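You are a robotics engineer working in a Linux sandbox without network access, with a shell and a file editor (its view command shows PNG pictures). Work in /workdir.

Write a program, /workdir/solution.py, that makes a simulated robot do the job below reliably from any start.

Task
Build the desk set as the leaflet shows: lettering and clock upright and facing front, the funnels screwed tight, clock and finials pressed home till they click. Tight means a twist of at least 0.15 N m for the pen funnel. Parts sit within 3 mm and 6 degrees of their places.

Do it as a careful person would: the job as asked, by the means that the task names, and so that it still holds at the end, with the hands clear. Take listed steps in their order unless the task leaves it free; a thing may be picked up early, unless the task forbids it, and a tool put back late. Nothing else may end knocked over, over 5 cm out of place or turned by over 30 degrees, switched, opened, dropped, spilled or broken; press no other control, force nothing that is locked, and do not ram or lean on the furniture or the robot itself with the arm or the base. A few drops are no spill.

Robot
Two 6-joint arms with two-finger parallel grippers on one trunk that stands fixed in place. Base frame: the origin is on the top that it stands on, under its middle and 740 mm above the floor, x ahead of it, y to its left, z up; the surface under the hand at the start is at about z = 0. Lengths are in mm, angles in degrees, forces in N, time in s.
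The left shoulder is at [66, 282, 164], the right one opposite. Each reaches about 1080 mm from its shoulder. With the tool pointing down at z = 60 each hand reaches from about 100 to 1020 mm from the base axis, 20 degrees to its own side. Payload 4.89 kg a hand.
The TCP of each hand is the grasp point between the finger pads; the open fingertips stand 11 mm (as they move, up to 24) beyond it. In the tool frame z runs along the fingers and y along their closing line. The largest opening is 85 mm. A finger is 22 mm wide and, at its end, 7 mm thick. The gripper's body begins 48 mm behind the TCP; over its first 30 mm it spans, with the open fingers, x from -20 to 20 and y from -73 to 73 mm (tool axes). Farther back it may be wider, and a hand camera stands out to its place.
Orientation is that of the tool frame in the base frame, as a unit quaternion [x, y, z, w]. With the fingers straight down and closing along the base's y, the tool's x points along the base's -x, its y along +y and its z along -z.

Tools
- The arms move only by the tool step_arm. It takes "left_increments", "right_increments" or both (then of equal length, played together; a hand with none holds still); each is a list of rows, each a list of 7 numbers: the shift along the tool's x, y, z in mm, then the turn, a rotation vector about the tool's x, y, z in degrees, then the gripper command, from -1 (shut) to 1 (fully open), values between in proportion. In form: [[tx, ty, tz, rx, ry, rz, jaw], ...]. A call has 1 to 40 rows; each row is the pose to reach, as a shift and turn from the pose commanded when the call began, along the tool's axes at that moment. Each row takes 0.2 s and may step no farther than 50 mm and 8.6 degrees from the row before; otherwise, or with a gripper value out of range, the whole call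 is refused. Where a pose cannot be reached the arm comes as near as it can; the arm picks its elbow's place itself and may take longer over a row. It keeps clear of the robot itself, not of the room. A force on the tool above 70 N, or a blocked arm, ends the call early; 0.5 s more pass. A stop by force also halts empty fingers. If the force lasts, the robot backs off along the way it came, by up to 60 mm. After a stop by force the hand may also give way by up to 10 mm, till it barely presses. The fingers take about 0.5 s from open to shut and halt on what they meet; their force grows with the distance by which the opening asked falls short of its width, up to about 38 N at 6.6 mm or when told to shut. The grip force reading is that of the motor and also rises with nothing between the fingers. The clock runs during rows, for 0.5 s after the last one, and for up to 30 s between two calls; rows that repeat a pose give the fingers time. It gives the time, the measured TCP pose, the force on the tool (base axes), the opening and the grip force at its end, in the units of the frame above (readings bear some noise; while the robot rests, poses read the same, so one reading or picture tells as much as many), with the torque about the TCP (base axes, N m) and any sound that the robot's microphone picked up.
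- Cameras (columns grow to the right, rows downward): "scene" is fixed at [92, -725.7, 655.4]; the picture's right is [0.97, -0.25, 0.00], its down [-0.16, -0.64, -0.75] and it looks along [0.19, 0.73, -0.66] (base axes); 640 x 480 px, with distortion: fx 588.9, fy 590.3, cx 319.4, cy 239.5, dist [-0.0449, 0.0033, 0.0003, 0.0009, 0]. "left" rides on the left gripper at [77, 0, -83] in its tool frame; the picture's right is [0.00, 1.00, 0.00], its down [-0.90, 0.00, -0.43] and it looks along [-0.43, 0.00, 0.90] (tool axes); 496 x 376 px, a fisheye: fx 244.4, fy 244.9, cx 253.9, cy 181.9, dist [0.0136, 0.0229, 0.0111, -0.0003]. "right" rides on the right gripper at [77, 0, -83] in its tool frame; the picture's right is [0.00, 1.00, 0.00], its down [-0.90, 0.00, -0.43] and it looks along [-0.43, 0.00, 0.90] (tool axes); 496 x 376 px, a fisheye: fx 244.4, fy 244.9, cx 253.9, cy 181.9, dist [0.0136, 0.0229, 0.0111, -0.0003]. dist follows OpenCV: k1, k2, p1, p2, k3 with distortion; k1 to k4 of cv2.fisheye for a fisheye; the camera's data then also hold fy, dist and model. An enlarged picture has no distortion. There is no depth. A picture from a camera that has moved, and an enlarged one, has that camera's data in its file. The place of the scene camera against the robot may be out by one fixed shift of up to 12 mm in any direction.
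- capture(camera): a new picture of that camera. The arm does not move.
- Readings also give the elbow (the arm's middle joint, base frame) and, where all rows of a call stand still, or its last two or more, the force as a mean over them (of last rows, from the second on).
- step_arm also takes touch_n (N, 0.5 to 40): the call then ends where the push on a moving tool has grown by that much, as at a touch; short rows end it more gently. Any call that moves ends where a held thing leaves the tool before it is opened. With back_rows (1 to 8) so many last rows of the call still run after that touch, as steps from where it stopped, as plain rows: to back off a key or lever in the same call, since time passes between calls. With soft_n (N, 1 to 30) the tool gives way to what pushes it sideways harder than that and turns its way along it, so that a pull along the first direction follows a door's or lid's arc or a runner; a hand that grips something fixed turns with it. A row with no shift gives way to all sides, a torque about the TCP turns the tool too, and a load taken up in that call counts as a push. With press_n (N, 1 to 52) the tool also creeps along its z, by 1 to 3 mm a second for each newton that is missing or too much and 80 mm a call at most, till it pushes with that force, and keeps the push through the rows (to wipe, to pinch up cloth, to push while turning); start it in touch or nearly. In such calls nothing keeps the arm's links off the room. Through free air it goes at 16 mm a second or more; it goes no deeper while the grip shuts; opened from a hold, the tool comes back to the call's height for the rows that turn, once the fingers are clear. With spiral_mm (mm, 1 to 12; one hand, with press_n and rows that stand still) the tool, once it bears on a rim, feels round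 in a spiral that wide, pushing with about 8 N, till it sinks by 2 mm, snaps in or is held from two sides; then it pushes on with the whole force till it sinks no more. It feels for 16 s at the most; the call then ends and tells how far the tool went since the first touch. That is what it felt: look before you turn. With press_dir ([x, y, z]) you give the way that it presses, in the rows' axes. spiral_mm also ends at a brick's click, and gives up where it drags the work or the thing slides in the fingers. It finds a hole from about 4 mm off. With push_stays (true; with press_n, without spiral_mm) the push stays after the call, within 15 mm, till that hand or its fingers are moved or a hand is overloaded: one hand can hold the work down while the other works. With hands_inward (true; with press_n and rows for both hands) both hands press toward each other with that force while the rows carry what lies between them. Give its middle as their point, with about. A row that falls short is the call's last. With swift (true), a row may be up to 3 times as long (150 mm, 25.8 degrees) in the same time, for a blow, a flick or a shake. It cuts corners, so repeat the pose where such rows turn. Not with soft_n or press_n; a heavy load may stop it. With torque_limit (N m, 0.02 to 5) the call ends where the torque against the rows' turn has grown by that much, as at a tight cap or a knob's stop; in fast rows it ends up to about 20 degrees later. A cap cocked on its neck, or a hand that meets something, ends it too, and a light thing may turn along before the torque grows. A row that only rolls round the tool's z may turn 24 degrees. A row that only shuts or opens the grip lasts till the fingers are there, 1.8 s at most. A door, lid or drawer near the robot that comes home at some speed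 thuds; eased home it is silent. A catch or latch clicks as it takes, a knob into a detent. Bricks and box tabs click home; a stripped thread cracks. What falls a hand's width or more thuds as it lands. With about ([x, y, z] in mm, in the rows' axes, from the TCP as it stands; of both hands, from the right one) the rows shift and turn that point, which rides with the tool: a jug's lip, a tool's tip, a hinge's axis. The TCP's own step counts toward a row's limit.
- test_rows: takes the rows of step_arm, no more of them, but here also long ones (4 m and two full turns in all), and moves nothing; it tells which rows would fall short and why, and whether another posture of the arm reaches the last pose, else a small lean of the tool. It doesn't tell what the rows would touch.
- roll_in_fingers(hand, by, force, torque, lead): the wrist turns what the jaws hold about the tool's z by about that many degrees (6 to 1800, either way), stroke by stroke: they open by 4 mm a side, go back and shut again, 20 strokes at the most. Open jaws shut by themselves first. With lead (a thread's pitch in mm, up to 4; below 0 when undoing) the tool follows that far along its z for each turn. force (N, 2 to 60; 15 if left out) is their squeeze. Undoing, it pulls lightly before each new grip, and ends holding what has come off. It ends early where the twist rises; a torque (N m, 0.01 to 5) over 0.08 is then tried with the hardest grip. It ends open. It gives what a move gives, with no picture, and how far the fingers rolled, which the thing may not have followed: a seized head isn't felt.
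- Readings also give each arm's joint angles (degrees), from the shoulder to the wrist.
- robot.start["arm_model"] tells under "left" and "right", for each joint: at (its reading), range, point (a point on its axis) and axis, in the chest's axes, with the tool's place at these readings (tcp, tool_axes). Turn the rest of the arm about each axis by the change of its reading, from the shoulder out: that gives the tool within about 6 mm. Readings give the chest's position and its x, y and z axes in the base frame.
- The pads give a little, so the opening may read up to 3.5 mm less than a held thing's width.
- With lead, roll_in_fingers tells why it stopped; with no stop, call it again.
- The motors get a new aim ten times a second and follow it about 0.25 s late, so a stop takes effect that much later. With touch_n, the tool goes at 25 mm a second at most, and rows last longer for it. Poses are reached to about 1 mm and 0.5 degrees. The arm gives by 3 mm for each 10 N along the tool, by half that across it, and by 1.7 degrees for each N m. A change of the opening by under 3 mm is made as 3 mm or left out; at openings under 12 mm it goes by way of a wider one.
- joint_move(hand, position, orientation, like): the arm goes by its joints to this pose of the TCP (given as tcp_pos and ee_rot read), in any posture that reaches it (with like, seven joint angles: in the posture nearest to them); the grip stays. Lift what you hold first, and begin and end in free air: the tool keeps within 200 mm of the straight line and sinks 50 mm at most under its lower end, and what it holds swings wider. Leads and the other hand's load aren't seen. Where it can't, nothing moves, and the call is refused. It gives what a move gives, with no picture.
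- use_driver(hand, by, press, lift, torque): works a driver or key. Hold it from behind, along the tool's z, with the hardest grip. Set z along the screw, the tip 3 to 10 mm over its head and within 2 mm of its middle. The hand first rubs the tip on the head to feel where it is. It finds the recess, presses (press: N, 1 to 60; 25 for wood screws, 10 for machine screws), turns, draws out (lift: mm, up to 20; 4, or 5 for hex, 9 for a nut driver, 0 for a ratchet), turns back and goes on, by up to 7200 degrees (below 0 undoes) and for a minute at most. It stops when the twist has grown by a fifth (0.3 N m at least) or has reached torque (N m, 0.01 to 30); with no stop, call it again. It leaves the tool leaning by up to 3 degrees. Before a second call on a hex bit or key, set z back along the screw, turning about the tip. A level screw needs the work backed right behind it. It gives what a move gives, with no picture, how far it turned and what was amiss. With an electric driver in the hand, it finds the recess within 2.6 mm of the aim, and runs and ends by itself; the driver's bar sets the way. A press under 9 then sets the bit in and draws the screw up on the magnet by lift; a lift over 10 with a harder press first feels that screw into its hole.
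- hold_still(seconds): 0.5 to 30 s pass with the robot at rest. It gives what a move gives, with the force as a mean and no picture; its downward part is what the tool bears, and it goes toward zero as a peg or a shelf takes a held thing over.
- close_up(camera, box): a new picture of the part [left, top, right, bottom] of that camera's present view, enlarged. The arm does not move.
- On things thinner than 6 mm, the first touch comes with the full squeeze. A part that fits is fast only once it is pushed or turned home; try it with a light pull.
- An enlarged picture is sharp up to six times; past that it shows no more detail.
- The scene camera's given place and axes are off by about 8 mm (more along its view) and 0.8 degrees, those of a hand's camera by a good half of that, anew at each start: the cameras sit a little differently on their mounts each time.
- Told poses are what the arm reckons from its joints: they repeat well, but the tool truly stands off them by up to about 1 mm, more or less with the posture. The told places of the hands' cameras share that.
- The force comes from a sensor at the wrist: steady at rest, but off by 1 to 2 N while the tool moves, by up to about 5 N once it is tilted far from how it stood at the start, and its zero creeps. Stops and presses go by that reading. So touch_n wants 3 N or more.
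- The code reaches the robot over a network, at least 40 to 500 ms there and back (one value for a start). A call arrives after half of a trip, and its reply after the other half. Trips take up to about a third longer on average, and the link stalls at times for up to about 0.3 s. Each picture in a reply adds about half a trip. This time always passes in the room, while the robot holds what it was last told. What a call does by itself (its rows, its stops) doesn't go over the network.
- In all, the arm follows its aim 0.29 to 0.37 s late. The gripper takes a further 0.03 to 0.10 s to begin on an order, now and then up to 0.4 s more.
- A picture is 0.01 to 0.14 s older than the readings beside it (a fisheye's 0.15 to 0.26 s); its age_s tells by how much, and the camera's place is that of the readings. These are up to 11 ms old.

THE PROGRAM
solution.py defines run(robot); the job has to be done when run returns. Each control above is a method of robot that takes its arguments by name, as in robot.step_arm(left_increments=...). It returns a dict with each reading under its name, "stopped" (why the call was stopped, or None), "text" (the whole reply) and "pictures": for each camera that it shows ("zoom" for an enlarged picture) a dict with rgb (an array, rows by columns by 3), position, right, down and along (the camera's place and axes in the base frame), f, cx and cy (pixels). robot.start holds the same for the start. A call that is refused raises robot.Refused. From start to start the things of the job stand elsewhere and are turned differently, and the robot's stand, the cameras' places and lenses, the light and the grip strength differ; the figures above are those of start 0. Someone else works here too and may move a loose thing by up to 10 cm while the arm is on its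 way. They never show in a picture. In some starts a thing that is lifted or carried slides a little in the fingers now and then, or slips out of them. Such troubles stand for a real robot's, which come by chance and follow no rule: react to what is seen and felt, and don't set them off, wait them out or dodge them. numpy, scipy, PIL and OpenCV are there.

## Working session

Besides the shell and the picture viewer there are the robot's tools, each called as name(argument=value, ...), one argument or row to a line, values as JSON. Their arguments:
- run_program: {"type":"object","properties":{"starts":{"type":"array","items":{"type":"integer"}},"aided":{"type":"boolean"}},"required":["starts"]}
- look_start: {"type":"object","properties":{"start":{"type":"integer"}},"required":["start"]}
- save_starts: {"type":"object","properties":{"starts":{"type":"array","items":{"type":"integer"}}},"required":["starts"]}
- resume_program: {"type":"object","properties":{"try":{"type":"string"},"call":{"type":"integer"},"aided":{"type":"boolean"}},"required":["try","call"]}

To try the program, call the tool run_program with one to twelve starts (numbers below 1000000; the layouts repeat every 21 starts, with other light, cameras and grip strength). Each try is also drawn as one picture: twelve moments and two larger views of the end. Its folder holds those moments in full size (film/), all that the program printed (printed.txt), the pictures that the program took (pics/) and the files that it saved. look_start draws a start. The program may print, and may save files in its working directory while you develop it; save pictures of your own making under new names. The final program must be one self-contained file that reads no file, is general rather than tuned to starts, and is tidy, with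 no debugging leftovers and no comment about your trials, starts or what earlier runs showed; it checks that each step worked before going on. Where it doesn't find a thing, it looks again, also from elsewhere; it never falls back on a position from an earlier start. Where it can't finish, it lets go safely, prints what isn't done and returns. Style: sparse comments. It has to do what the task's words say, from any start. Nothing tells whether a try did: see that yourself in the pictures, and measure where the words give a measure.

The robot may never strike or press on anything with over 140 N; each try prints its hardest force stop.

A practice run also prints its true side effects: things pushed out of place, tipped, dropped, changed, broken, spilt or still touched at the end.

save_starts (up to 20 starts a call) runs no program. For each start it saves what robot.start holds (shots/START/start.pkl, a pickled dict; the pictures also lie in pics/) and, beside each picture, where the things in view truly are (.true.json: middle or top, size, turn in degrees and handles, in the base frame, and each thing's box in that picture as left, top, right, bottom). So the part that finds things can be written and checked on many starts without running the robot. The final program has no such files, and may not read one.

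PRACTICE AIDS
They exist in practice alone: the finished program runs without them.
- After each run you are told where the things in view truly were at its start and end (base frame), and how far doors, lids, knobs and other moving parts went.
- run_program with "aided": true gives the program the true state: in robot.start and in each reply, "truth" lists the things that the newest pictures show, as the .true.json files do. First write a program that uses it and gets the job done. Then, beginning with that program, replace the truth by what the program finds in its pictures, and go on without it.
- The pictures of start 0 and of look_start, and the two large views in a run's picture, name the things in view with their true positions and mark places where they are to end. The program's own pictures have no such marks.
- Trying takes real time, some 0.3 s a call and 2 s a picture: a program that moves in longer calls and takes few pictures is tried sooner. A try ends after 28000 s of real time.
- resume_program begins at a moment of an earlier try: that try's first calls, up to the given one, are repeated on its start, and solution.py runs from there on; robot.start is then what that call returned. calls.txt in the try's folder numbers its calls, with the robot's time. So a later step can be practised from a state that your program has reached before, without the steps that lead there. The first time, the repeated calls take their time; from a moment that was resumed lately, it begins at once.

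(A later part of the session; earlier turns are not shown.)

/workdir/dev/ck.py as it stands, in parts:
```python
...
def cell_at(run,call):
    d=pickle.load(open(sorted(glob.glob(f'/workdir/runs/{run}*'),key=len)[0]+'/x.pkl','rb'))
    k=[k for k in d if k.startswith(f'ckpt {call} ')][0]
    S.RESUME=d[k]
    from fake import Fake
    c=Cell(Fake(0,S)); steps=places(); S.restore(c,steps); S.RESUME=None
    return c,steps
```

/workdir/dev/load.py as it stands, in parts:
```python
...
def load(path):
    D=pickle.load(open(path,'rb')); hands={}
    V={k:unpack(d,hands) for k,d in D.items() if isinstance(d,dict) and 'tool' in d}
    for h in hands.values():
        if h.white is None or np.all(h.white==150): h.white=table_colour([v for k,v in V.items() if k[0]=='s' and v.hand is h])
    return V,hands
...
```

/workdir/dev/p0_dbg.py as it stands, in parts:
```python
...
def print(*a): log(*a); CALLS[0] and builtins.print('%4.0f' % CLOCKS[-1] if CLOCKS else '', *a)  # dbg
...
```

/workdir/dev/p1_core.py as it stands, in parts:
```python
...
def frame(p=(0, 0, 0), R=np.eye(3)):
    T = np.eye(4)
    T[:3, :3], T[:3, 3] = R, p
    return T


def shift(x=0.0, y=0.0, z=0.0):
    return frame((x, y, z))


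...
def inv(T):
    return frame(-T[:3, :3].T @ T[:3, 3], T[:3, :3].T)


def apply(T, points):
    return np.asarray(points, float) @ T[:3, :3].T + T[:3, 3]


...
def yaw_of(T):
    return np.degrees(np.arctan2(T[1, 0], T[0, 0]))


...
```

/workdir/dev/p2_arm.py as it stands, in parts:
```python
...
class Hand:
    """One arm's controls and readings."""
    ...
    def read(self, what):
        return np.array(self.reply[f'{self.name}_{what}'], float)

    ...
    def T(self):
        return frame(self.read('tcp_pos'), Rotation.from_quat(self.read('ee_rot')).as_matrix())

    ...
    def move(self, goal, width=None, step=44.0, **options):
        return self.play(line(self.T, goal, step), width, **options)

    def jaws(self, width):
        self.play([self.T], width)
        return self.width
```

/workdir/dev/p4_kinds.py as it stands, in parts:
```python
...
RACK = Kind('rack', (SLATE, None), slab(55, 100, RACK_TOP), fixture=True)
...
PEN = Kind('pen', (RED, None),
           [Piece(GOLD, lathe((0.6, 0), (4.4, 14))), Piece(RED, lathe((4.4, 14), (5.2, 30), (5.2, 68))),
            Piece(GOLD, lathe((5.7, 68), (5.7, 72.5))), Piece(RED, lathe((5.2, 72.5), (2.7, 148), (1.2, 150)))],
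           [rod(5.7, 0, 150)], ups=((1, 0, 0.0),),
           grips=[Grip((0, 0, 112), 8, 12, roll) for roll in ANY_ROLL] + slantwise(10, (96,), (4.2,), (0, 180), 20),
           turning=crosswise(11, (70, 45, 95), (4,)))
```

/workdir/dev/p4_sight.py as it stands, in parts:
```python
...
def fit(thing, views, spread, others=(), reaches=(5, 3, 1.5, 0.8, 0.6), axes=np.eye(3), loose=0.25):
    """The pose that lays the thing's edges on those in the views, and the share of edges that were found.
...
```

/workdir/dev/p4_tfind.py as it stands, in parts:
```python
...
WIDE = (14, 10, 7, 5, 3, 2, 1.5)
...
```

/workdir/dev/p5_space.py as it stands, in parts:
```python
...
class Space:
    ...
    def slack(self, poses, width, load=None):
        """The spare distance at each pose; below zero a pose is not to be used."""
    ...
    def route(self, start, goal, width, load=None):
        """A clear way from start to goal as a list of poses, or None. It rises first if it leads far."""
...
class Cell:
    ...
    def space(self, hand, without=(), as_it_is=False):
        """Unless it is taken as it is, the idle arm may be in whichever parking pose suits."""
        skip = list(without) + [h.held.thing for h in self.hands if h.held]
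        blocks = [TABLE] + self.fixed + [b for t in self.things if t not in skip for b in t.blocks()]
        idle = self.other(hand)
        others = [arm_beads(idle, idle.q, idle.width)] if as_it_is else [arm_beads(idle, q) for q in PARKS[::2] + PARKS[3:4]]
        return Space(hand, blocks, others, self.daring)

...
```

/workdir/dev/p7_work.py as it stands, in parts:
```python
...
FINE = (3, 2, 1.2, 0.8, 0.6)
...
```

```bash
cd /workdir && cat dev/ck.py dev/load.py dev/why.py dev/resume.sh dev/build.sh; grep ckpt runs/034_start15/log.txt
```

```text
from why import *
import pickle,glob
def cell_at(run,call):
    d=pickle.load(open(sorted(glob.glob(f'/workdir/runs/{run}*'),key=len)[0]+'/x.pkl','rb'))
    k=[k for k in d if k.startswith(f'ckpt {call} ')][0]
    S.RESUME=d[k]
    from fake import Fake
    c=Cell(Fake(0,S)); steps=places(); S.restore(c,steps); S.RESUME=None
    return c,steps
import sys,pickle,types,glob,time,json; sys.path[:0]=['/workdir','/workdir/dev']
import numpy as np
import solution as S
from solution import *
from mont import mont
np.set_printoptions(precision=2,suppress=True,linewidth=200)
def unpack(d,hands):
    if 'png' in d: d['rgb']=cv2.imdecode(d.pop('png'),1)
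    v=View.__new__(View); v.__dict__.update({k:d[k] for k in('rgb','f','centre','tool','width')}); v.masks={}; v.extra=d
    if d['name'] not in hands: hands[d['name']]=types.SimpleNamespace(name=d['name'],white=d.get('white'))
    hands[d['name']].lens=d['lens'].copy()
    v.hand=hands[d['name']]; return v
def load(path):
    D=pickle.load(open(path,'rb')); hands={}
    V={k:unpack(d,hands) for k,d in D.items() if isinstance(d,dict) and 'tool' in d}
    for h in hands.values():
        if h.white is None or np.all(h.white==150): h.white=table_colour([v for k,v in V.items() if k[0]=='s' and v.hand is h])
    return V,hands
PAL=np.array([[200,200,200],[255,200,0],[150,80,30],[255,0,0],[0,160,0],[0,0,0],[255,255,255],[80,80,255]],np.uint8)
def labels(v):
    m=np.array([np.full(v.rgb.shape[:2],127)]+[v.mask(c) for c in range(1,8)]); return PAL[m.argmax(0)]
RUNS={3:'012_start3',13:'012_start13',8:'013_start8',5:'013_start5',12:'013_start12',7:'013_start7',17:'014_start17',16:'014_start16'}
def truth(s):
    th={}
    for c in ['scene','left','right']:
        for t in json.load(open(f'/workdir/shots/{s%21}/pics/000_{c}.true.json'))['things']: th[(t['name'],tuple(t['centre']))]=t
    return list(th.values())
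def overlay(v,things,im=None,edges=False,others=()):
    im=np.ascontiguousarray(np.uint8(np.clip(v.balanced*170,0,255))) if im is None else im
    for t in things:
        for piece,P,at,n,_ in outline(v,v.camera,t.pose_in(v),t,backdrop(v,t,others)):
            for a in at: cv2.circle(im,np.int32(a*8).tolist(),7,(0,255,255),-1,cv2.LINE_AA,3)
    return im
from tplan2 import *
def why(c,h,T,w,skip):
    q=h.arm.joints(T)
    if np.isnan(q[0]):
        keep=S.JOINT_RANGE.copy(); S.JOINT_RANGE[:]=[[-999,999]]*6; q=h.arm.joints(T); S.JOINT_RANGE[:]=keep
        return 'range '+' '.join(f'q{i+1}={q[i]:.0f}' for i in range(6) if not keep[i,0]<=q[i]<=keep[i,1])
    L=h.arm.links(q); G={'fing':(carried(T,finger_beads(w)),.4),'palm':(carried(T,PALM),6),'link':(L[15:],6)}
    o=[(block_gap(b,s)-m,g+'/'+n) for n,b in [('table',[TABLE])]+[(t.kind.name[:6],t.blocks()) for t in c.things if t not in skip] for g,(s,m) in G.items()]
    grip=np.vstack([G['palm'][0],G['fing'][0][G['fing'][0][:,3]>5]])
    o+=[(block_gap(TRUNK,grip)-TRUNK_GAP,'grip/trunk'),(block_gap(TRUNK,L[6:])-TRUNK_GAP,'link/trunk'),(gap_between(np.vstack([grip,L[WRIST]]),L[UPPER])-BODY_GAP,'/upper'),(gap_between(grip,L[FORE])-BODY_GAP,'/fore')]
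    o+=[(max(gap_between(np.vstack([grip,L[6:]]),x) for x in c.space(h).others)-ARM_GAP,'/otherarm')]
    return ' '.join(f'{n}{g:.1f}' for g,n in sorted(o)[:2] if g<0) or 'ok'
def whytake(c,t,grips,spare=9):
    print('==',t.kind.name,t.middle.round(1),'axis',t.T[:3,2].round(2))
    for g in grips:
        T=t.T@g.tool
        if T[2,2]<-.3: print('  tilt %.0f cam%s'%(angle_between(-T[:3,2],Z),'up' if T[2,0]>0 else 'dn'),*['| '+why(c,h,T,g.width+spare,[t]) for h in c.hands])
#!/bin/bash
# resume.sh RUN CALL [experiment file]: builds solution.py with that checkpoint's state
cd /workdir; dev/build.sh $3 $4
python3 - "$1" "$2" <<'PY'
import sys,pickle,glob,base64,zlib
D=pickle.load(open(glob.glob(f'/workdir/runs/{sys.argv[1]}*')[0]+'/x.pkl','rb'))
k=[k for k in D if k.startswith(f'ckpt {sys.argv[2]} ')][-1]
open('/workdir/solution.py','a').write(f"\nimport zlib  # dbg\nRESUME = pickle.loads(zlib.decompress(base64.b64decode({base64.b64encode(zlib.compress(pickle.dumps(D[k])))!r})))  # dbg\n")
print(k)
PY
#!/bin/bash
# -f: final build without the debugging lines
cd /workdir/dev
if [ "$1" = "-f" ]; then cat p[1-9]_*.py | grep -v '# dbg$' > ../solution.py; else cat p[0-9]_*.py "$@" > ../solution.py; fi
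python3 -c "import ast;ast.parse(open('/workdir/solution.py').read())"
  89 ckpt 59 clock case
 131 ckpt 74 held clock case
 144 ckpt 81 clock case
 160 ckpt 92 held clock case
 176 ckpt 103 clock
 202 ckpt 115 held clock
 212 ckpt 121 clock
 236 ckpt 132 held clock
 336 ckpt 198 cased clock
 430 ckpt 262 cased clock
 493 ckpt 276 held cased clock
 505 ckpt 287 pillar
 536 ckpt 301 held pillar
 550 ckpt 312 pillar
 571 ckpt 325 held pillar
 584 ckpt 336 sign
 609 ckpt 349 held sign
 631 ckpt 360 sign
 631 ckpt 360 held sign
 646 ckpt 370 sign
 646 ckpt 370 held sign
 661 ckpt 380 sign
 661 ckpt 380 held sign
 676 ckpt 390 sign
 676 ckpt 390 held sign
 691 ckpt 400 sign
 691 ckpt 400 held sign
 707 ckpt 410 sign
 707 ckpt 410 held sign
 722 ckpt 420 sign
 722 ckpt 420 held sign
```

```bash
cd /workdir && cat > dev/x_a.py <<'EOF'


def run(robot):
    L, R = Hand(robot, 'left'), Hand(robot, 'right')
    def tell(w):
        r = robot.capture(camera='left')
        builtins.print(w, 'L', L.T[:3, 3], L.width, L.read('force'), 'R', R.T[:3, 3], R.width, R.read('force'), R.T[:3, 2])
        for t in r.get('truth', ()):
            if 'clock' in t['name']: builtins.print('    ', t['name'], t['centre'], t['yaw'], t['tilt'])
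    tell('start')
    L.jaws(54); tell('open')
    for k in range(3):
        L.move(L.T @ shift(z=-8), step=15); tell('back')
EOF
dev/build.sh x_a.py
```

```text
(no output)
```

resume_program(
  try="034_start15",
  call=154,
  aided=true,
)

```text
start 15: the program crashed; ended at 275 s after 0 calls; force stops 0; side effects: desk clock is still touched; picture: runs/035_start15/film.png
truly, at the start (base frame, mm): marble base middle [160.0, 33.0, 20.0], turned 112.0 degrees; brass rosette middle [356.0, -277.0, 5.0], turned 33.0 degrees; desk pen middle [344.0, 262.0, 81.0], turned -97.0 degrees; slotted pillar middle [188.0, 266.0, 51.0], turned -90.0 degrees; brass rosette middle [51.0, -158.0, 5.0], turned 80.0 degrees; desk pen middle [340.0, 209.0, 81.0], turned -90.0 degrees; slotted pillar middle [188.0, 210.0, 51.0], turned 180.0 degrees; engraved sign middle [263.0, 237.0, 41.0], turned -90.0 degrees; clock case middle [348.0, 9.0, 11.0], turned -91.0 degrees; pen funnel middle [340.0, -152.0, 42.0], turned -90.0 degrees; ball finial middle [200.0, -151.0, 25.0], turned -90.0 degrees; pen funnel middle [359.0, -191.0, 23.0], turned 148.0 degrees; ball finial middle [200.0, -207.0, 25.0], turned -90.0 degrees; clock insert middle [256.0, 357.0, 9.0], turned 22.0 degrees; pen barrel middle [349.0, -419.0, 49.0], turned -90.0 degrees; pen refill middle [349.0, -472.0, 55.0], turned -90.0 degrees
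truly, at the end (base frame, mm): marble base middle [160.0, 33.0, 20.0], turned 112.0 degrees; brass rosette middle [356.0, -277.0, 5.0], turned 33.0 degrees; desk pen middle [344.0, 262.0, 81.0], turned -97.0 degrees; slotted pillar middle [188.0, 266.0, 51.0], turned -90.0 degrees; brass rosette middle [51.0, -158.0, 5.0], turned 80.0 degrees; desk pen middle [340.0, 209.0, 81.0], turned -90.0 degrees; slotted pillar middle [188.0, 210.0, 51.0], turned 180.0 degrees; engraved sign middle [263.0, 237.0, 41.0], turned -90.0 degrees; clock case middle [135.0, 23.0, 56.0], turned 113.0 degrees; pen funnel middle [340.0, -152.0, 42.0], turned -90.0 degrees; ball finial middle [200.0, -151.0, 25.0], turned -90.0 degrees; pen funnel middle [359.0, -191.0, 23.0], turned 148.0 degrees; ball finial middle [200.0, -207.0, 25.0], turned -90.0 degrees; clock insert middle [145.0, 27.0, 73.0], turned 113.0 degrees; desk set rack middle [263.0, 237.0, 18.0], turned -90.0 degrees; trim board middle [270.0, -180.0, 11.0], turned -90.0 degrees
Traceback (most recent call last):
  File "solution.py", line 2361, in run
    L, R = Hand(robot, 'left'), Hand(robot, 'right')
           ~~~~^^^^^^^^^^^^^^^
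  File "solution.py", line 310, in __init__
    self.optics = robot.start['pictures'][name]
                  ~~~~~~~~~~~~~~~~~~~~~~~^^^^^^
KeyError: 'left'
```

```bash
cd /workdir && cat > dev/x_a.py <<'EOF'


def experiment(cell, steps, more):
    robot = cell.robot
    L, R = cell.hands
    L.held = None; L.asked = 0; R.asked = 0
    def tell(w):
        r = robot.capture(camera='left')
        builtins.print(w, 'L', L.T[:3, 3], L.width, L.read('force'), 'R', R.T[:3, 3], R.width, R.read('force'), R.T[:3, 2], L.T[:3, 2])
        for t in r.get('truth', ()):
            if 'clock' in t['name']: builtins.print('    ', t['name'], t['centre'], t['yaw'], t['tilt'])
    tell('start')
    L.jaws(54); tell('open')
    for k in range(3):
        L.move(L.T @ shift(z=-8), step=15); tell('back')
EOF
dev/resume.sh 034_start15 132 x_a.py
```

```text
ckpt 132 held clock
```

resume_program(
  try="034_start15",
  call=154,
  aided=true,
)

```text
start 15: the program ran to its end; ended at 281 s after 9 calls; force stops 0; side effects: none; picture: runs/036_start15/film.png
truly, at the start (base frame, mm): marble base middle [160.0, 33.0, 20.0], turned 112.0 degrees; brass rosette middle [356.0, -277.0, 5.0], turned 33.0 degrees; desk pen middle [344.0, 262.0, 81.0], turned -97.0 degrees; slotted pillar middle [188.0, 266.0, 51.0], turned -90.0 degrees; brass rosette middle [51.0, -158.0, 5.0], turned 80.0 degrees; desk pen middle [340.0, 209.0, 81.0], turned -90.0 degrees; slotted pillar middle [188.0, 210.0, 51.0], turned 180.0 degrees; engraved sign middle [263.0, 237.0, 41.0], turned -90.0 degrees; clock case middle [348.0, 9.0, 11.0], turned -91.0 degrees; pen funnel middle [340.0, -152.0, 42.0], turned -90.0 degrees; ball finial middle [200.0, -151.0, 25.0], turned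 -90.0 degrees; pen funnel middle [359.0, -191.0, 23.0], turned 148.0 degrees; ball finial middle [200.0, -207.0, 25.0], turned -90.0 degrees; clock insert middle [256.0, 357.0, 9.0], turned 22.0 degrees; pen barrel middle [349.0, -419.0, 49.0], turned -90.0 degrees; pen refill middle [349.0, -472.0, 55.0], turned -90.0 degrees
truly, at the end (base frame, mm): marble base middle [160.0, 33.0, 20.0], turned 112.0 degrees; brass rosette middle [356.0, -277.0, 5.0], turned 33.0 degrees; desk pen middle [344.0, 262.0, 81.0], turned -97.0 degrees; slotted pillar middle [188.0, 266.0, 51.0], turned -90.0 degrees; brass rosette middle [51.0, -158.0, 5.0], turned 80.0 degrees; slotted pillar middle [188.0, 210.0, 51.0], turned 180.0 degrees; engraved sign middle [263.0, 237.0, 41.0], turned -90.0 degrees; clock case middle [100.0, -5.0, 29.0], turned 116.0 degrees; pen funnel middle [340.0, -152.0, 42.0], turned -90.0 degrees; ball finial middle [200.0, -151.0, 25.0], turned -90.0 degrees; pen funnel middle [359.0, -191.0, 23.0], turned 148.0 degrees; ball finial middle [200.0, -207.0, 25.0], turned -90.0 degrees; clock insert middle [82.0, -13.0, 33.0], turned 116.0 degrees; desk set rack middle [263.0, 237.0, 18.0], turned -90.0 degrees; trim board middle [270.0, -180.0, 11.0], turned -90.0 degrees; desk set leaflet middle [562.0, 117.0, 133.0], turned -95.0 degrees
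start L [166.5  35.3  82.8] 44.8 [ 1.3 -1.   0.8] R [107.8   3.2 155.1] 0.0 [ 0.  -0.4 -1.7] [ 0.05  0.42 -0.91] [-0.59 -0.23 -0.78]
     clock case [135.0, 23.0, 56.0] 113.0 88
     clock insert [145.0, 27.0, 73.0] 113.0 88
open L [165.6  35.4  82.9] 54.8 [ 0.  -1.7 -0.7] R [107.8   3.2 155.1] 0.0 [ 0.  -0.4 -1.7] [ 0.05  0.42 -0.91] [-0.59 -0.23 -0.78]
     clock case [136.0, 23.0, 56.0] 112.0 90
     clock insert [147.0, 28.0, 72.0] 112.0 90
back L [170.6  36.8  88.7] 54.8 [-1.  -1.3 -0.9] R [107.8   3.2 155.1] 0.0 [ 0.  -0.4 -1.7] [ 0.05  0.42 -0.91] [-0.59 -0.23 -0.78]
     clock case [140.0, 24.0, 62.0] 112.0 94
     clock insert [152.0, 29.0, 78.0] 112.0 94
back L [175.5  38.9  95.2] 54.4 [-1.  -1.5 -0.2] R [107.8   3.2 155.1] 0.0 [ 0.  -0.4 -1.7] [ 0.05  0.42 -0.91] [-0.59 -0.23 -0.78]
     clock case [100.0, -5.0, 29.0] 116.0 24
     clock insert [82.0, -13.0, 33.0] 116.0 24
back L [180.   40.7 101.1] 54.4 [-0.8 -0.9 -0.1] R [107.8   3.2 155.1] 0.0 [ 0.  -0.4 -1.7] [ 0.05  0.42 -0.91] [-0.59 -0.23 -0.78]
     clock case [100.0, -5.0, 29.0] 116.0 24
     clock insert [82.0, -13.0, 33.0] 116.0 24
```

```bash
cd /workdir && ls runs/036_start15/pics; python3 - <<'EOF'
import glob,cv2,numpy as np
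fs=sorted(glob.glob('/workdir/runs/036_start15/pics/*left.png'))
ims=[cv2.resize(cv2.imread(f)[60:376,90:410],None,fx=2,fy=2,interpolation=cv2.INTER_CUBIC) for f in fs][:4]
print(fs)
cv2.imwrite('/tmp/a.png',np.vstack([np.hstack(ims[:2]),np.hstack(ims[2:4])]))
EOF
```

```text
186_left.json
186_left.png
188_left.json
188_left.png
190_left.json
190_left.png
192_left.json
192_left.png
194_left.json
194_left.png
['/workdir/runs/036_start15/pics/186_left.png', '/workdir/runs/036_start15/pics/188_left.png', '/workdir/runs/036_start15/pics/190_left.png', '/workdir/runs/036_start15/pics/192_left.png', '/workdir/runs/036_start15/pics/194_left.png']
```

View /tmp/a.png

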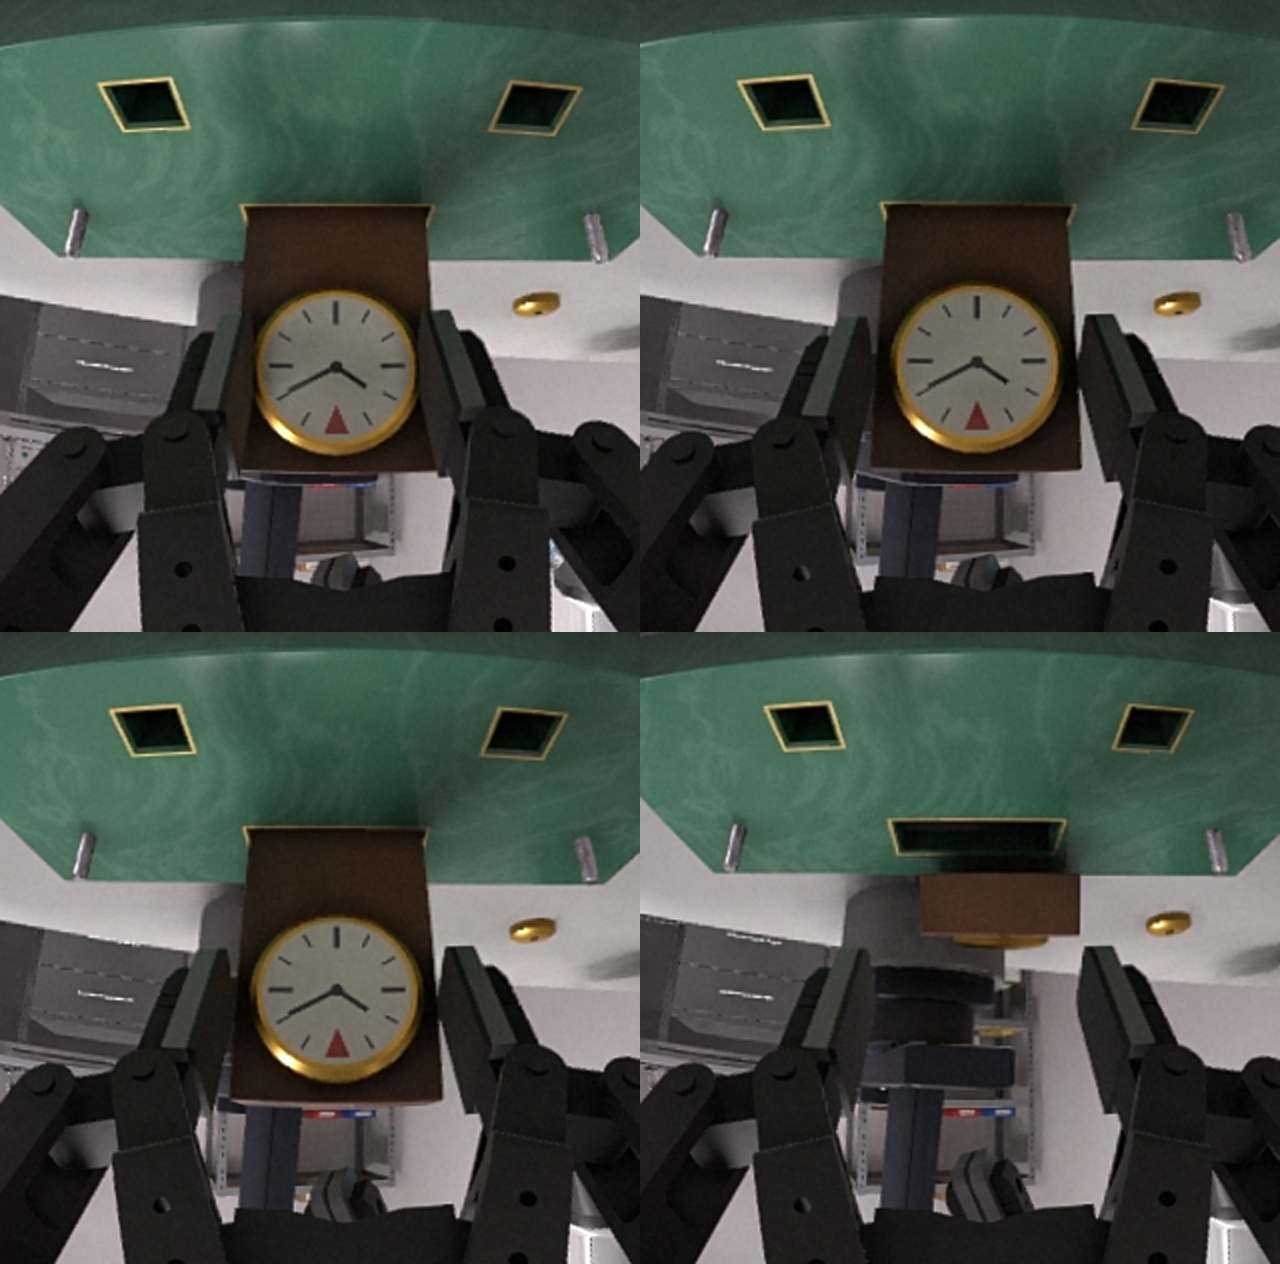

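```bash
cd /workdir && cat > /tmp/t.py <<'EOF'
from show import *
from ck import cell_at
V,H=load('/workdir/runs/034_start15/x.pkl')
c,steps=cell_at('034_start15',336)
rack=[t for t in c.things if t.kind is RACK][0]
print(rack.T[:3,3],yaw_of(rack.T))
for k in ['112 pillar','118 pillar','120 pillar pre','124 sign','125 sign','126 sign pre']:
    v=V[k]
    T,sh=fit(rack,[v],(8,8,0.1,0.1,0.1,6),c.things,WIDE+FINE)
    print(k,T[:3,3],round(yaw_of(T),1),round(sh,2),'tool',v.tool[:3,3],v.tool[:3,0],v.width)
h=c.hands[1]
sp=c.space(h)
for k in ['124 sign','125 sign']:
    print(sp.slack(V[k].tool,85))
pens=[t for t in c.things if t.kind is PEN]
for p in pens: print(apply(p.T,(0,0,150)), apply(inv(V['124 sign'].tool)@p.T,(0,0,150)))
way=sp.route(V['124 sign'].tool,V['125 sign'].tool,85)
for T in way: print(T[:3,3], sp.slack(T,85))
EOF
./py /tmp/t.py
```

```text
 [262.37 238.14   0.  ] -90.45813680805878
 112 pillar [261.53 238.14   0.  ] -90.4 1.0 tool [186.64 287.51 139.88] [-0. -1.  0.] 85.2
 118 pillar [261.57 237.09  -0.  ] -90.4 0.98 tool [219.69 336.4  140.38] [-0.43 -0.9   0.  ] 84.8
 120 pillar pre [261.63 237.25  -0.  ] -90.4 0.78 tool [186.74 266.5  120.1 ] [-0.01 -1.    0.01] 30.4
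 124 sign [262.18 236.94   0.18] -90.8 1.0 tool [340.48 240.42 139.01] [-1.    0.01 -0.01] 85.6
 125 sign [252.8  232.21   0.11] -94.6 0.95 tool [260.81 236.49  98.02] [-1.    0.01  0.01] 85.2
 126 sign pre [261.89 232.26  -0.  ] -94.6 0.9 tool [258.14 235.13 103.04] [-0.04 -1.   -0.02] 18.0
 5.427083878627098
 24.710094161199798
 [349.94 258.22 154.88] [ -9.47  17.43 -16.27]
 [340.96 209.86 155.81] [ -0.95 -31.02 -15.91]
 [303.66 240.71 119.38] 15.64718712569949
 [266.2  237.29 100.62] 23.67057531395414
 [260.81 236.49  98.02] 24.710094161199798
```

```bash
cd /workdir && cat > dev/x_a.py <<'EOF'


def experiment(cell, steps, more):
    robot = cell.robot
    L, R = cell.hands
    def tell(w):
        r = robot.capture(camera='scene')
        r2 = robot.capture(camera='right')
        builtins.print(w, 'R', R.T[:3, 3], R.width, R.read('force'))
        for t in list(r.get('truth', ())) + list(r2.get('truth', ())):
            if 'desk pen' in t['name'] or 'rack' in t['name']: builtins.print('    ', t['name'], t['centre'], t['yaw'], t['tilt'])
    tell('start')
    for p in [(330, 240.5, 134), (318, 240.6, 127), (303.66, 240.71, 119.38), (285, 239, 110), (266.2, 237.29, 100.62), (260.81, 236.49, 98.02)]:
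        R.move(frame(p, R.T[:3, :3])); tell('go')
EOF
dev/resume.sh 034_start15 336 x_a.py; grep -h "examined sign" runs/*/log.txt runs/*/printed.txt | cut -c1-100
```

```text
ckpt 336 sign
 595   examined sign right [0.59] [-3.71 -2.27 -5.65]
 533   examined sign left [0.99] [ 0.54  2.44 -0.42]
 396   examined sign right [0.75] [-2.52  0.58 -0.04]
 475   examined sign right [0.91] [-0.01  0.12  0.26]
 185   examined sign right [0.96] [-0.01  0.08  0.12]
 188   examined sign right [0.8] [-0.11  0.21  0.02]
 448   examined sign left [0.98] [ 0.27 -0.49 -0.67]
 486   examined sign left [0.99] [-0.34 -0.61 -0.73]
 525   examined sign left [0.99] [ 0.03 -0.33 -0.68]
 642   examined sign left [0.97] [-0.2   0.03 -0.69]
 682   examined sign left [0.97] [-0.14 -0.53 -0.4 ]
 742   examined sign left [0.99] [ 0.07 -0.6  -0.5 ]
 778   examined sign left [0.98] [-0.11 -0.18 -0.6 ]
 816   examined sign left [0.98] [-0.33 -0.68 -0.38]
 333   examined sign left [0.98] [ 0.15 -0.29 -0.48]
 447   examined sign right [0.98] [-1.03 -1.8  -0.2 ]
 351   examined sign left [1.0] [-0.39  0.97 -0.33]
 520   examined sign left [1.0] [ 0.8   0.59 -0.58]
 431   examined sign right [0.87] [0.89 0.13 0.02]
 478   examined sign left [1.0] [-0.08 -0.52 -0.32]
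 429   examined sign left [0.99] [ 0.93  0.03 -0.38]
 396   examined sign right [0.93] [-0.14  0.49  0.08]
 384   examined sign right [0.7] [-0.88 -0.11  0.02]
 382   examined sign right [0.98] [ 0.91 -0.06 -0.21]
 394   examined sign right [0.8] [-1.34  0.19 -0.12]
 441   examined sign right [0.77] [0.44 1.67 0.23]
 338   examined sign right [0.83] [-0.49 -0.22  0.33]
 405   examined sign right [0.73] [-1.03  0.48 -0.48]
```

resume_program(
  try="034_start15",
  call=340,
  aided=true,
)

```text
start 15: the program ran to its end; ended at 603 s after 20 calls; force stops 0; side effects: none; picture: runs/037_start15/film.png
truly, at the start (base frame, mm): marble base middle [160.0, 33.0, 20.0], turned 112.0 degrees; brass rosette middle [356.0, -277.0, 5.0], turned 33.0 degrees; desk pen middle [344.0, 262.0, 81.0], turned -97.0 degrees; slotted pillar middle [188.0, 266.0, 51.0], turned -90.0 degrees; brass rosette middle [51.0, -158.0, 5.0], turned 80.0 degrees; desk pen middle [340.0, 209.0, 81.0], turned -90.0 degrees; slotted pillar middle [188.0, 210.0, 51.0], turned 180.0 degrees; engraved sign middle [263.0, 237.0, 41.0], turned -90.0 degrees; clock case middle [348.0, 9.0, 11.0], turned -91.0 degrees; pen funnel middle [340.0, -152.0, 42.0], turned -90.0 degrees; ball finial middle [200.0, -151.0, 25.0], turned -90.0 degrees; pen funnel middle [359.0, -191.0, 23.0], turned 148.0 degrees; ball finial middle [200.0, -207.0, 25.0], turned -90.0 degrees; clock insert middle [256.0, 357.0, 9.0], turned 22.0 degrees; pen barrel middle [349.0, -419.0, 49.0], turned -90.0 degrees; pen refill middle [349.0, -472.0, 55.0], turned -90.0 degrees
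truly, at the end (base frame, mm): marble base middle [160.0, 33.0, 20.0], turned 112.0 degrees; brass rosette middle [356.0, -277.0, 5.0], turned 33.0 degrees; desk pen middle [348.0, 262.0, 81.0], turned -107.0 degrees; slotted pillar middle [174.0, 88.0, 39.0], turned -68.0 degrees; brass rosette middle [51.0, -158.0, 5.0], turned 80.0 degrees; desk pen middle [335.0, 199.0, 80.0], turned -76.0 degrees; slotted pillar middle [209.0, 3.0, 39.0], turned 112.0 degrees; engraved sign middle [266.0, 236.0, 41.0], turned -92.0 degrees; clock case middle [136.0, 23.0, 56.0], turned 113.0 degrees; pen funnel middle [340.0, -152.0, 42.0], turned -90.0 degrees; ball finial middle [200.0, -151.0, 25.0], turned -90.0 degrees; pen funnel middle [359.0, -191.0, 23.0], turned 148.0 degrees; ball finial middle [200.0, -207.0, 25.0], turned -90.0 degrees; clock insert middle [147.0, 28.0, 72.0], turned 113.0 degrees; desk set rack middle [266.0, 236.0, 18.0], turned -92.0 degrees; desk set leaflet middle [562.0, 117.0, 133.0], turned -95.0 degrees
start R [340.7 240.7 139. ] 85.6 [-0.7  1.8 -0.9]
     desk pen [349.0, 273.0, 81.0] -105.0 13
     desk pen [341.0, 199.0, 82.0] -89.0 10
     desk set rack [265.0, 237.0, 18.0] -91.0 0
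     desk pen [349.0, 270.0, 81.0] -105.0 12
     desk pen [341.0, 198.0, 82.0] -90.0 10
     desk set rack [266.0, 237.0, 18.0] -91.0 0
go R [329.1 237.5 113.7] 22.8 [-0.1  0.3  1.9]
     desk pen [348.0, 262.0, 81.0] -107.0 7
     desk pen [335.0, 199.0, 80.0] -76.0 9
     desk set rack [266.0, 236.0, 18.0] -92.0 0
     desk pen [348.0, 262.0, 81.0] -107.0 7
     desk pen [335.0, 199.0, 80.0] -76.0 9
     desk set rack [266.0, 236.0, 18.0] -92.0 0
go R [317.6 240.8 126.6] 22.8 [ 0.6  0.2 -0.5]
     desk pen [348.0, 262.0, 81.0] -107.0 7
     desk pen [335.0, 199.0, 80.0] -76.0 9
     desk set rack [266.0, 236.0, 18.0] -92.0 0
     desk pen [348.0, 262.0, 81.0] -107.0 7
     desk pen [335.0, 199.0, 80.0] -76.0 9
     desk set rack [266.0, 236.0, 18.0] -92.0 0
go R [303.5 240.8 119. ] 22.8 [ 0.7  0.6 -0.3]
     desk pen [348.0, 262.0, 81.0] -107.0 7
     desk pen [335.0, 199.0, 80.0] -76.0 9
     desk set rack [266.0, 236.0, 18.0] -92.0 0
     desk pen [348.0, 262.0, 81.0] -107.0 7
     desk pen [335.0, 199.0, 80.0] -76.0 9
     desk set rack [266.0, 236.0, 18.0] -92.0 0
go R [285.6 239.2 110. ] 22.8 [0.6 0.6 0. ]
     desk pen [348.0, 262.0, 81.0] -107.0 7
     desk pen [335.0, 199.0, 80.0] -76.0 9
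     desk set rack [266.0, 236.0, 18.0] -92.0 0
     desk pen [348.0, 262.0, 81.0] -107.0 7
     desk pen [335.0, 199.0, 80.0] -76.0 9
     desk set rack [266.0, 236.0, 18.0] -92.0 0
go R [265.7 236.5 101. ] 22.8 [ 0.8  0.3 -0.2]
     desk pen [348.0, 262.0, 81.0] -107.0 7
     desk pen [335.0, 199.0, 80.0] -76.0 9
     desk set rack [266.0, 236.0, 18.0] -92.0 0
     desk pen [348.0, 262.0, 81.0] -107.0 7
     desk pen [335.0, 199.0, 80.0] -76.0 9
     desk set rack [266.0, 236.0, 18.0] -92.0 0
go R [260.5 237.1  98.4] 22.8 [0.8 0.1 0. ]
     desk pen [348.0, 262.0, 81.0] -107.0 7
     desk pen [335.0, 199.0, 80.0] -76.0 9
     desk set rack [266.0, 236.0, 18.0] -92.0 0
     desk pen [348.0, 262.0, 81.0] -107.0 7
     desk pen [335.0, 199.0, 80.0] -76.0 9
     desk set rack [266.0, 236.0, 18.0] -92.0 0
```

```bash
cd /workdir; grep -v "^ *[0-9]* *base\|host" runs/034_start16/log.txt | cut -c1-250 | sed -n 1,110p
```

```text
  61 lens left 6 [-4.37  0.91 -1.61 -0.09 -0.33 -0.42] [148.51 172.23  -0.6 ] -154.77529638221264
  92 lens right 6 [4.1  0.45 2.72 0.1  0.27 0.35] [148.45 172.58   0.49] -154.78690581466145
  92 found [('base', 148, 173, 20), ('rack', 324, 418, 18), ('sign', 324, 418, 41), ('pillar', 248, 393, 51), ('pillar', 283, 350, 51), ('pen', 367, 484, 81), ('pen', 401, 442, 81), ('board', 346, -20, 6), ("neighbour's work", 316, -292, 18), ("neigh
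  92 ckpt 58 clock case
 122   examined clock case left [1.0] [ 0.11 -0.73 -0.89]
 122   marks [ 3.    0.   -1.75  0.  ]
 122   at [ 180.07 -167.27    9.61] axis [-0.7   0.72  0.  ] yaw 44.1 share 0.96 True
 122 clock case left cost 77 tilt 70 to [ 130. -160.    0.]
 125   pre-grasp [-0.43  0.12 -0.28  0.05  0.03 -0.01] share 0.97
 129   feel None left -0.29 off [ 0.05 -0.09  0.28  0.06  0.29 -0.13] F [-0.4 -0.5  0.3] 
 131   width 56.2 27.5 F [-0.7  0.   2.9]
 133 ckpt 72 held clock case
 138   load [ 1.3  -0.25  6.27  0.03 -1.01 -0.07] shares [0.17 0.11 0.75] 56.2
 138 Trying again: the clock case slid in the fingers.
 140 ckpt 76 clock case
 140 ckpt 76 held clock case
 142   load [ 0.09  0.01 -0.18  0.01  0.03 -0.01] shares [0.9  0.82] 56.2
 145   feel None left 0.34 off [ 0.39 -0.45  0.08 -0.27 -0.28 -0.16] F [-2.5 -0.9 -1.3] 
 148 ckpt 82 clock case
 157   examined clock case left [1.0] [ 3.82  1.33 -1.16]
 157   marks [ 1.2  -1.01  0.   -0.98]
 157   at [ 133.51 -159.11   43.35] axis [-0. -0.  1.] yaw 100.2 share 0.99 True
 157 clock case left cost 10 tilt 0 to place
 159   pre-grasp [ 0.07 -0.08 -0.49 -0.02  0.01 -0.03] share 1.00
 163   feel None left -0.08 off [-0.03 -0.47  0.08 -0.26  0.45  0.17] F [-0.2 -0.4  0.2] 
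 165   width 56.2 26.6 F [-0.3  0.1  0.5]
 167 ckpt 94 held clock case
 174   load [-0.05 -0.3   0.23  0.09  0.07 -0.04] shares [0.95 0.87] 56.2
 176   above [-0.31 -0.29 -0.11  0.12 -0.12  0.08]
 177   above [-0.04 -0.16  0.39 -0.43  0.09 -0.34]
 180   slid None False short 8.91 [-0.21  0.43 -8.91 -0.11  0.16 -0.34] F [-1.5  0.9  9.3] 
 183   slid None False short 8.91 [-0.83  0.58 -8.92 -0.12  0.57 -0.34] F [0.6 0.2 8.7] 
 188     reply the left tool went since the first touch [0.2, -1.2, -9.8]
 188   slid stopped in row 8 (left hand): it sank and bears again, or is held from two sides; the commanded pose is now the measured one True short -0.99 [ 0.54  0.8   0.99  0.17 -1.1  -0.24] F [-0.5 -0.1  0.5] 
 191   verify clock case [ 0.22 -0.6  -1.1   0.16  0.21 -0.09] share 0.87 cover 0.84
 191 ckpt 108 clock
 209   examined clock left [0.99] [ 1.12 -0.09 -0.62]
 209   at [532.   469.47   8.33] axis [0. 0. 1.] yaw 164.1 share 0.99 True
 209 clock left cost 145 tilt 0 to [312. 256.   0.]
 222   pre-grasp [ 0.14 -0.06 -0.23 -0.11 -0.01  0.07] share 1.00
 226   feel None left -0.22 off [-0.81  0.24  0.22  0.01 -0.26  0.1 ] F [ 0.2 -0.4  0.4] 
 227   width 44.6 26.7 F [-0.2 -0.2  0.5]
 230 ckpt 121 held clock
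 233   load [ 0.05 -0.29 -0.12 -0.01  0.11 -0.26] shares [0.9  0.81] 44.6
 236   feel None left 0.29 off [-0.58 -0.39 -0.32  0.08  0.2  -0.15] F [-0.5 -0.3  0.7] 
 239 ckpt 127 clock
 264   examined clock right [0.98] [1.33 0.43 0.78]
 264   at [312.89 255.83   9.07] axis [-0. -0.  1.] yaw 160.1 share 0.99 True
 264 clock right cost 135 tilt 0 to [182.  48.   0.]
 274   pre-grasp [ 0.04  0.07  0.22 -0.06 -0.02  0.03] share 1.00
 278   feel None left -0.24 off [ 0.51 -0.23  0.22  0.01  0.09 -0.02] F [-0.6  0.1  0.2] 
 279   width 44.6 26.5 F [-0.3  0.4  0. ]
 282 ckpt 141 held clock
 286   load [-0.4   0.22 -0.4  -0.24 -0.    0.  ] shares [0.86 0.8 ] 44.6
 290   feel stopped in row 5 (right hand): the force on the tool changed by as much as was asked; the commanded pose now lies on the row's line, as far along as the tool got left 1.76 off [ 0.42 -0.14 -1.79  0.1   0.11  0.23] F [0.3 0.4 0.6] 
 293 ckpt 147 clock
 312   examined clock left [1.0] [ 0.39 -0.52  0.06]
 312   at [181.97  47.29   8.51] axis [ 0. -0.  1.] yaw -119.7 share 0.99 True
 312 clock left cost 132 tilt 0 to [182.  48.   0.]
 324   pre-grasp [-0.11 -0.01 -0.02 -0.06  0.03  0.01] share 1.00
 328   feel None left -0.00 off [-0.65  0.2   0.01 -0.41 -0.09 -0.02] F [-0.1 -0.5 -0.1] 
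 329   width 44.6 26.6 F [-0.3  0.3  2.6]
 331 ckpt 159 held clock
 334   load [ 0.53 -0.28  0.15  0.14  0.09 -0.25] shares [0.89 0.81] 44.6
 337   feel stopped in row 5 (left hand): the force on the tool changed by as much as was asked; the commanded pose now lies on the row's line, as far along as the tool got left 0.63 off [-0.4   0.14 -0.63 -0.33  0.11 -0.04] F [ 0.4 -0.5 -0.1] 
 340 ckpt 165 clock
 360   examined clock right [1.0] [0.52 0.62 0.95]
 360   at [183.    48.85   9.25] axis [-0. -0.  1.] yaw -100.2 share 1.00 True
 360 clock right cost 132 tilt 63 to place
 375   pre-grasp [-0.05  0.06 -0.05  0.16  0.13 -0.01] share 1.00
 379   feel None left 0.14 off [ 0.01 -0.35 -0.15  0.02 -0.34  0.2 ] F [ 0.9  1.6 -0.8] 
 381   width 44.3 26.8 F [ 0.8  1.1 -0.6]
 383 ckpt 177 held clock
 393   load [ 0.21  0.31  0.62  0.15 -0.05 -0.08] shares [0.79 0.71] 44.3
 398 Trying again: the other hand does not get behind the clock case.
 399 ckpt 187 clock
 413 Trying again: the clock had to be put down.
 444   verify clock case [ 0.06  0.23 -1.24  0.13  0.23  0.23] share 0.81 cover 0.67
 444 found [('base', 149, 172, 19), ('rack', 325, 419, 18), ('sign', 325, 419, 41), ('pillar', 249, 393, 51), ('pillar', 283, 350, 51), ('pen', 367, 484, 81), ('pen', 402, 442, 81), ('board', 347, -20, 6), ("neighbour's work", 320, -292, 18), ("neigh
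 444 ckpt 220 clock
 476   examined clock left [0.99] [-0.74 -0.15 -0.7 ]
 476   at [ 150.2  -216.8     8.13] axis [-0. -0.  1.] yaw -121.3 share 0.99 True
 476 clock left cost 145 tilt 0 to [ 130. -160.    0.]
 488   pre-grasp [ 0.47 -0.19  0.09 -0.02  0.09 -0.  ] share 0.99
 491   feel None left 0.27 off [-0.44  0.36 -0.26  0.03 -0.2   0.15] F [ 0.1 -0.3 -0.6] 
 493   width 44.3 26.5 F [ 0.  -0.2 -0.4]
 495 ckpt 233 held clock
 498   load [ 0.18 -0.27 -0.12 -0.1   0.08  0.31] shares [0.86 0.79] 44.3
 502   feel stopped in row 5 (left hand): the force on the tool changed by as much as was asked; the commanded pose now lies on the row's line, as far along as the tool got left 0.55 off [-0.29 -0.45 -0.53  0.04  0.43  0.11] F [-0.1  0.1  0.1] 
 505 ckpt 239 clock
 524   examined clock right [1.0] [0.73 0.61 0.8 ]
 524   at [ 130.53 -159.72    9.11] axis [-0. -0.  1.] yaw -79.3 share 0.99 True
 524 clock right cost 144 tilt 63 to place
 535   pre-grasp [-0.05  0.14  0.11  0.14  0.08 -0.11] share 1.00
 539   feel None left 0.35 off [-0.1  -0.5  -0.35  0.08  0.13  0.13] F [ 1.1  0.9 -1.1] 
 540   width 44.3 27.1 F [ 1.3  0.9 -0.8]
 543 ckpt 251 held clock
 554   load [-0.12  0.32  0.21  0.14 -0.03 -0.02] shares [0.77 0.69] 44.3
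 562 Trying again: the other hand does not get behind the clock case.
 564 ckpt 261 clock
 564 ckpt 261 held clock
 570   load [-0.03  0.01  0.06  0.03 -0.    0.02] shares [0.79 0.71] 44.3
 578 Trying again: the other hand does not get behind the clock case.
 579 ckpt 269 clock
 579 ckpt 269 held clock
 586   load [-0.03 -0.02  0.    0.03  0.    0.03] shares [0.8  0.72] 44.3
 594 Trying again: the other hand does not get behind the clock case.
 595 ckpt 277 clock
 595 ckpt 277 held clock
 602   load [ 0.01  0.01 -0.01  0.    0.01  0.03] shares [0.8  0.72] 44.3
```

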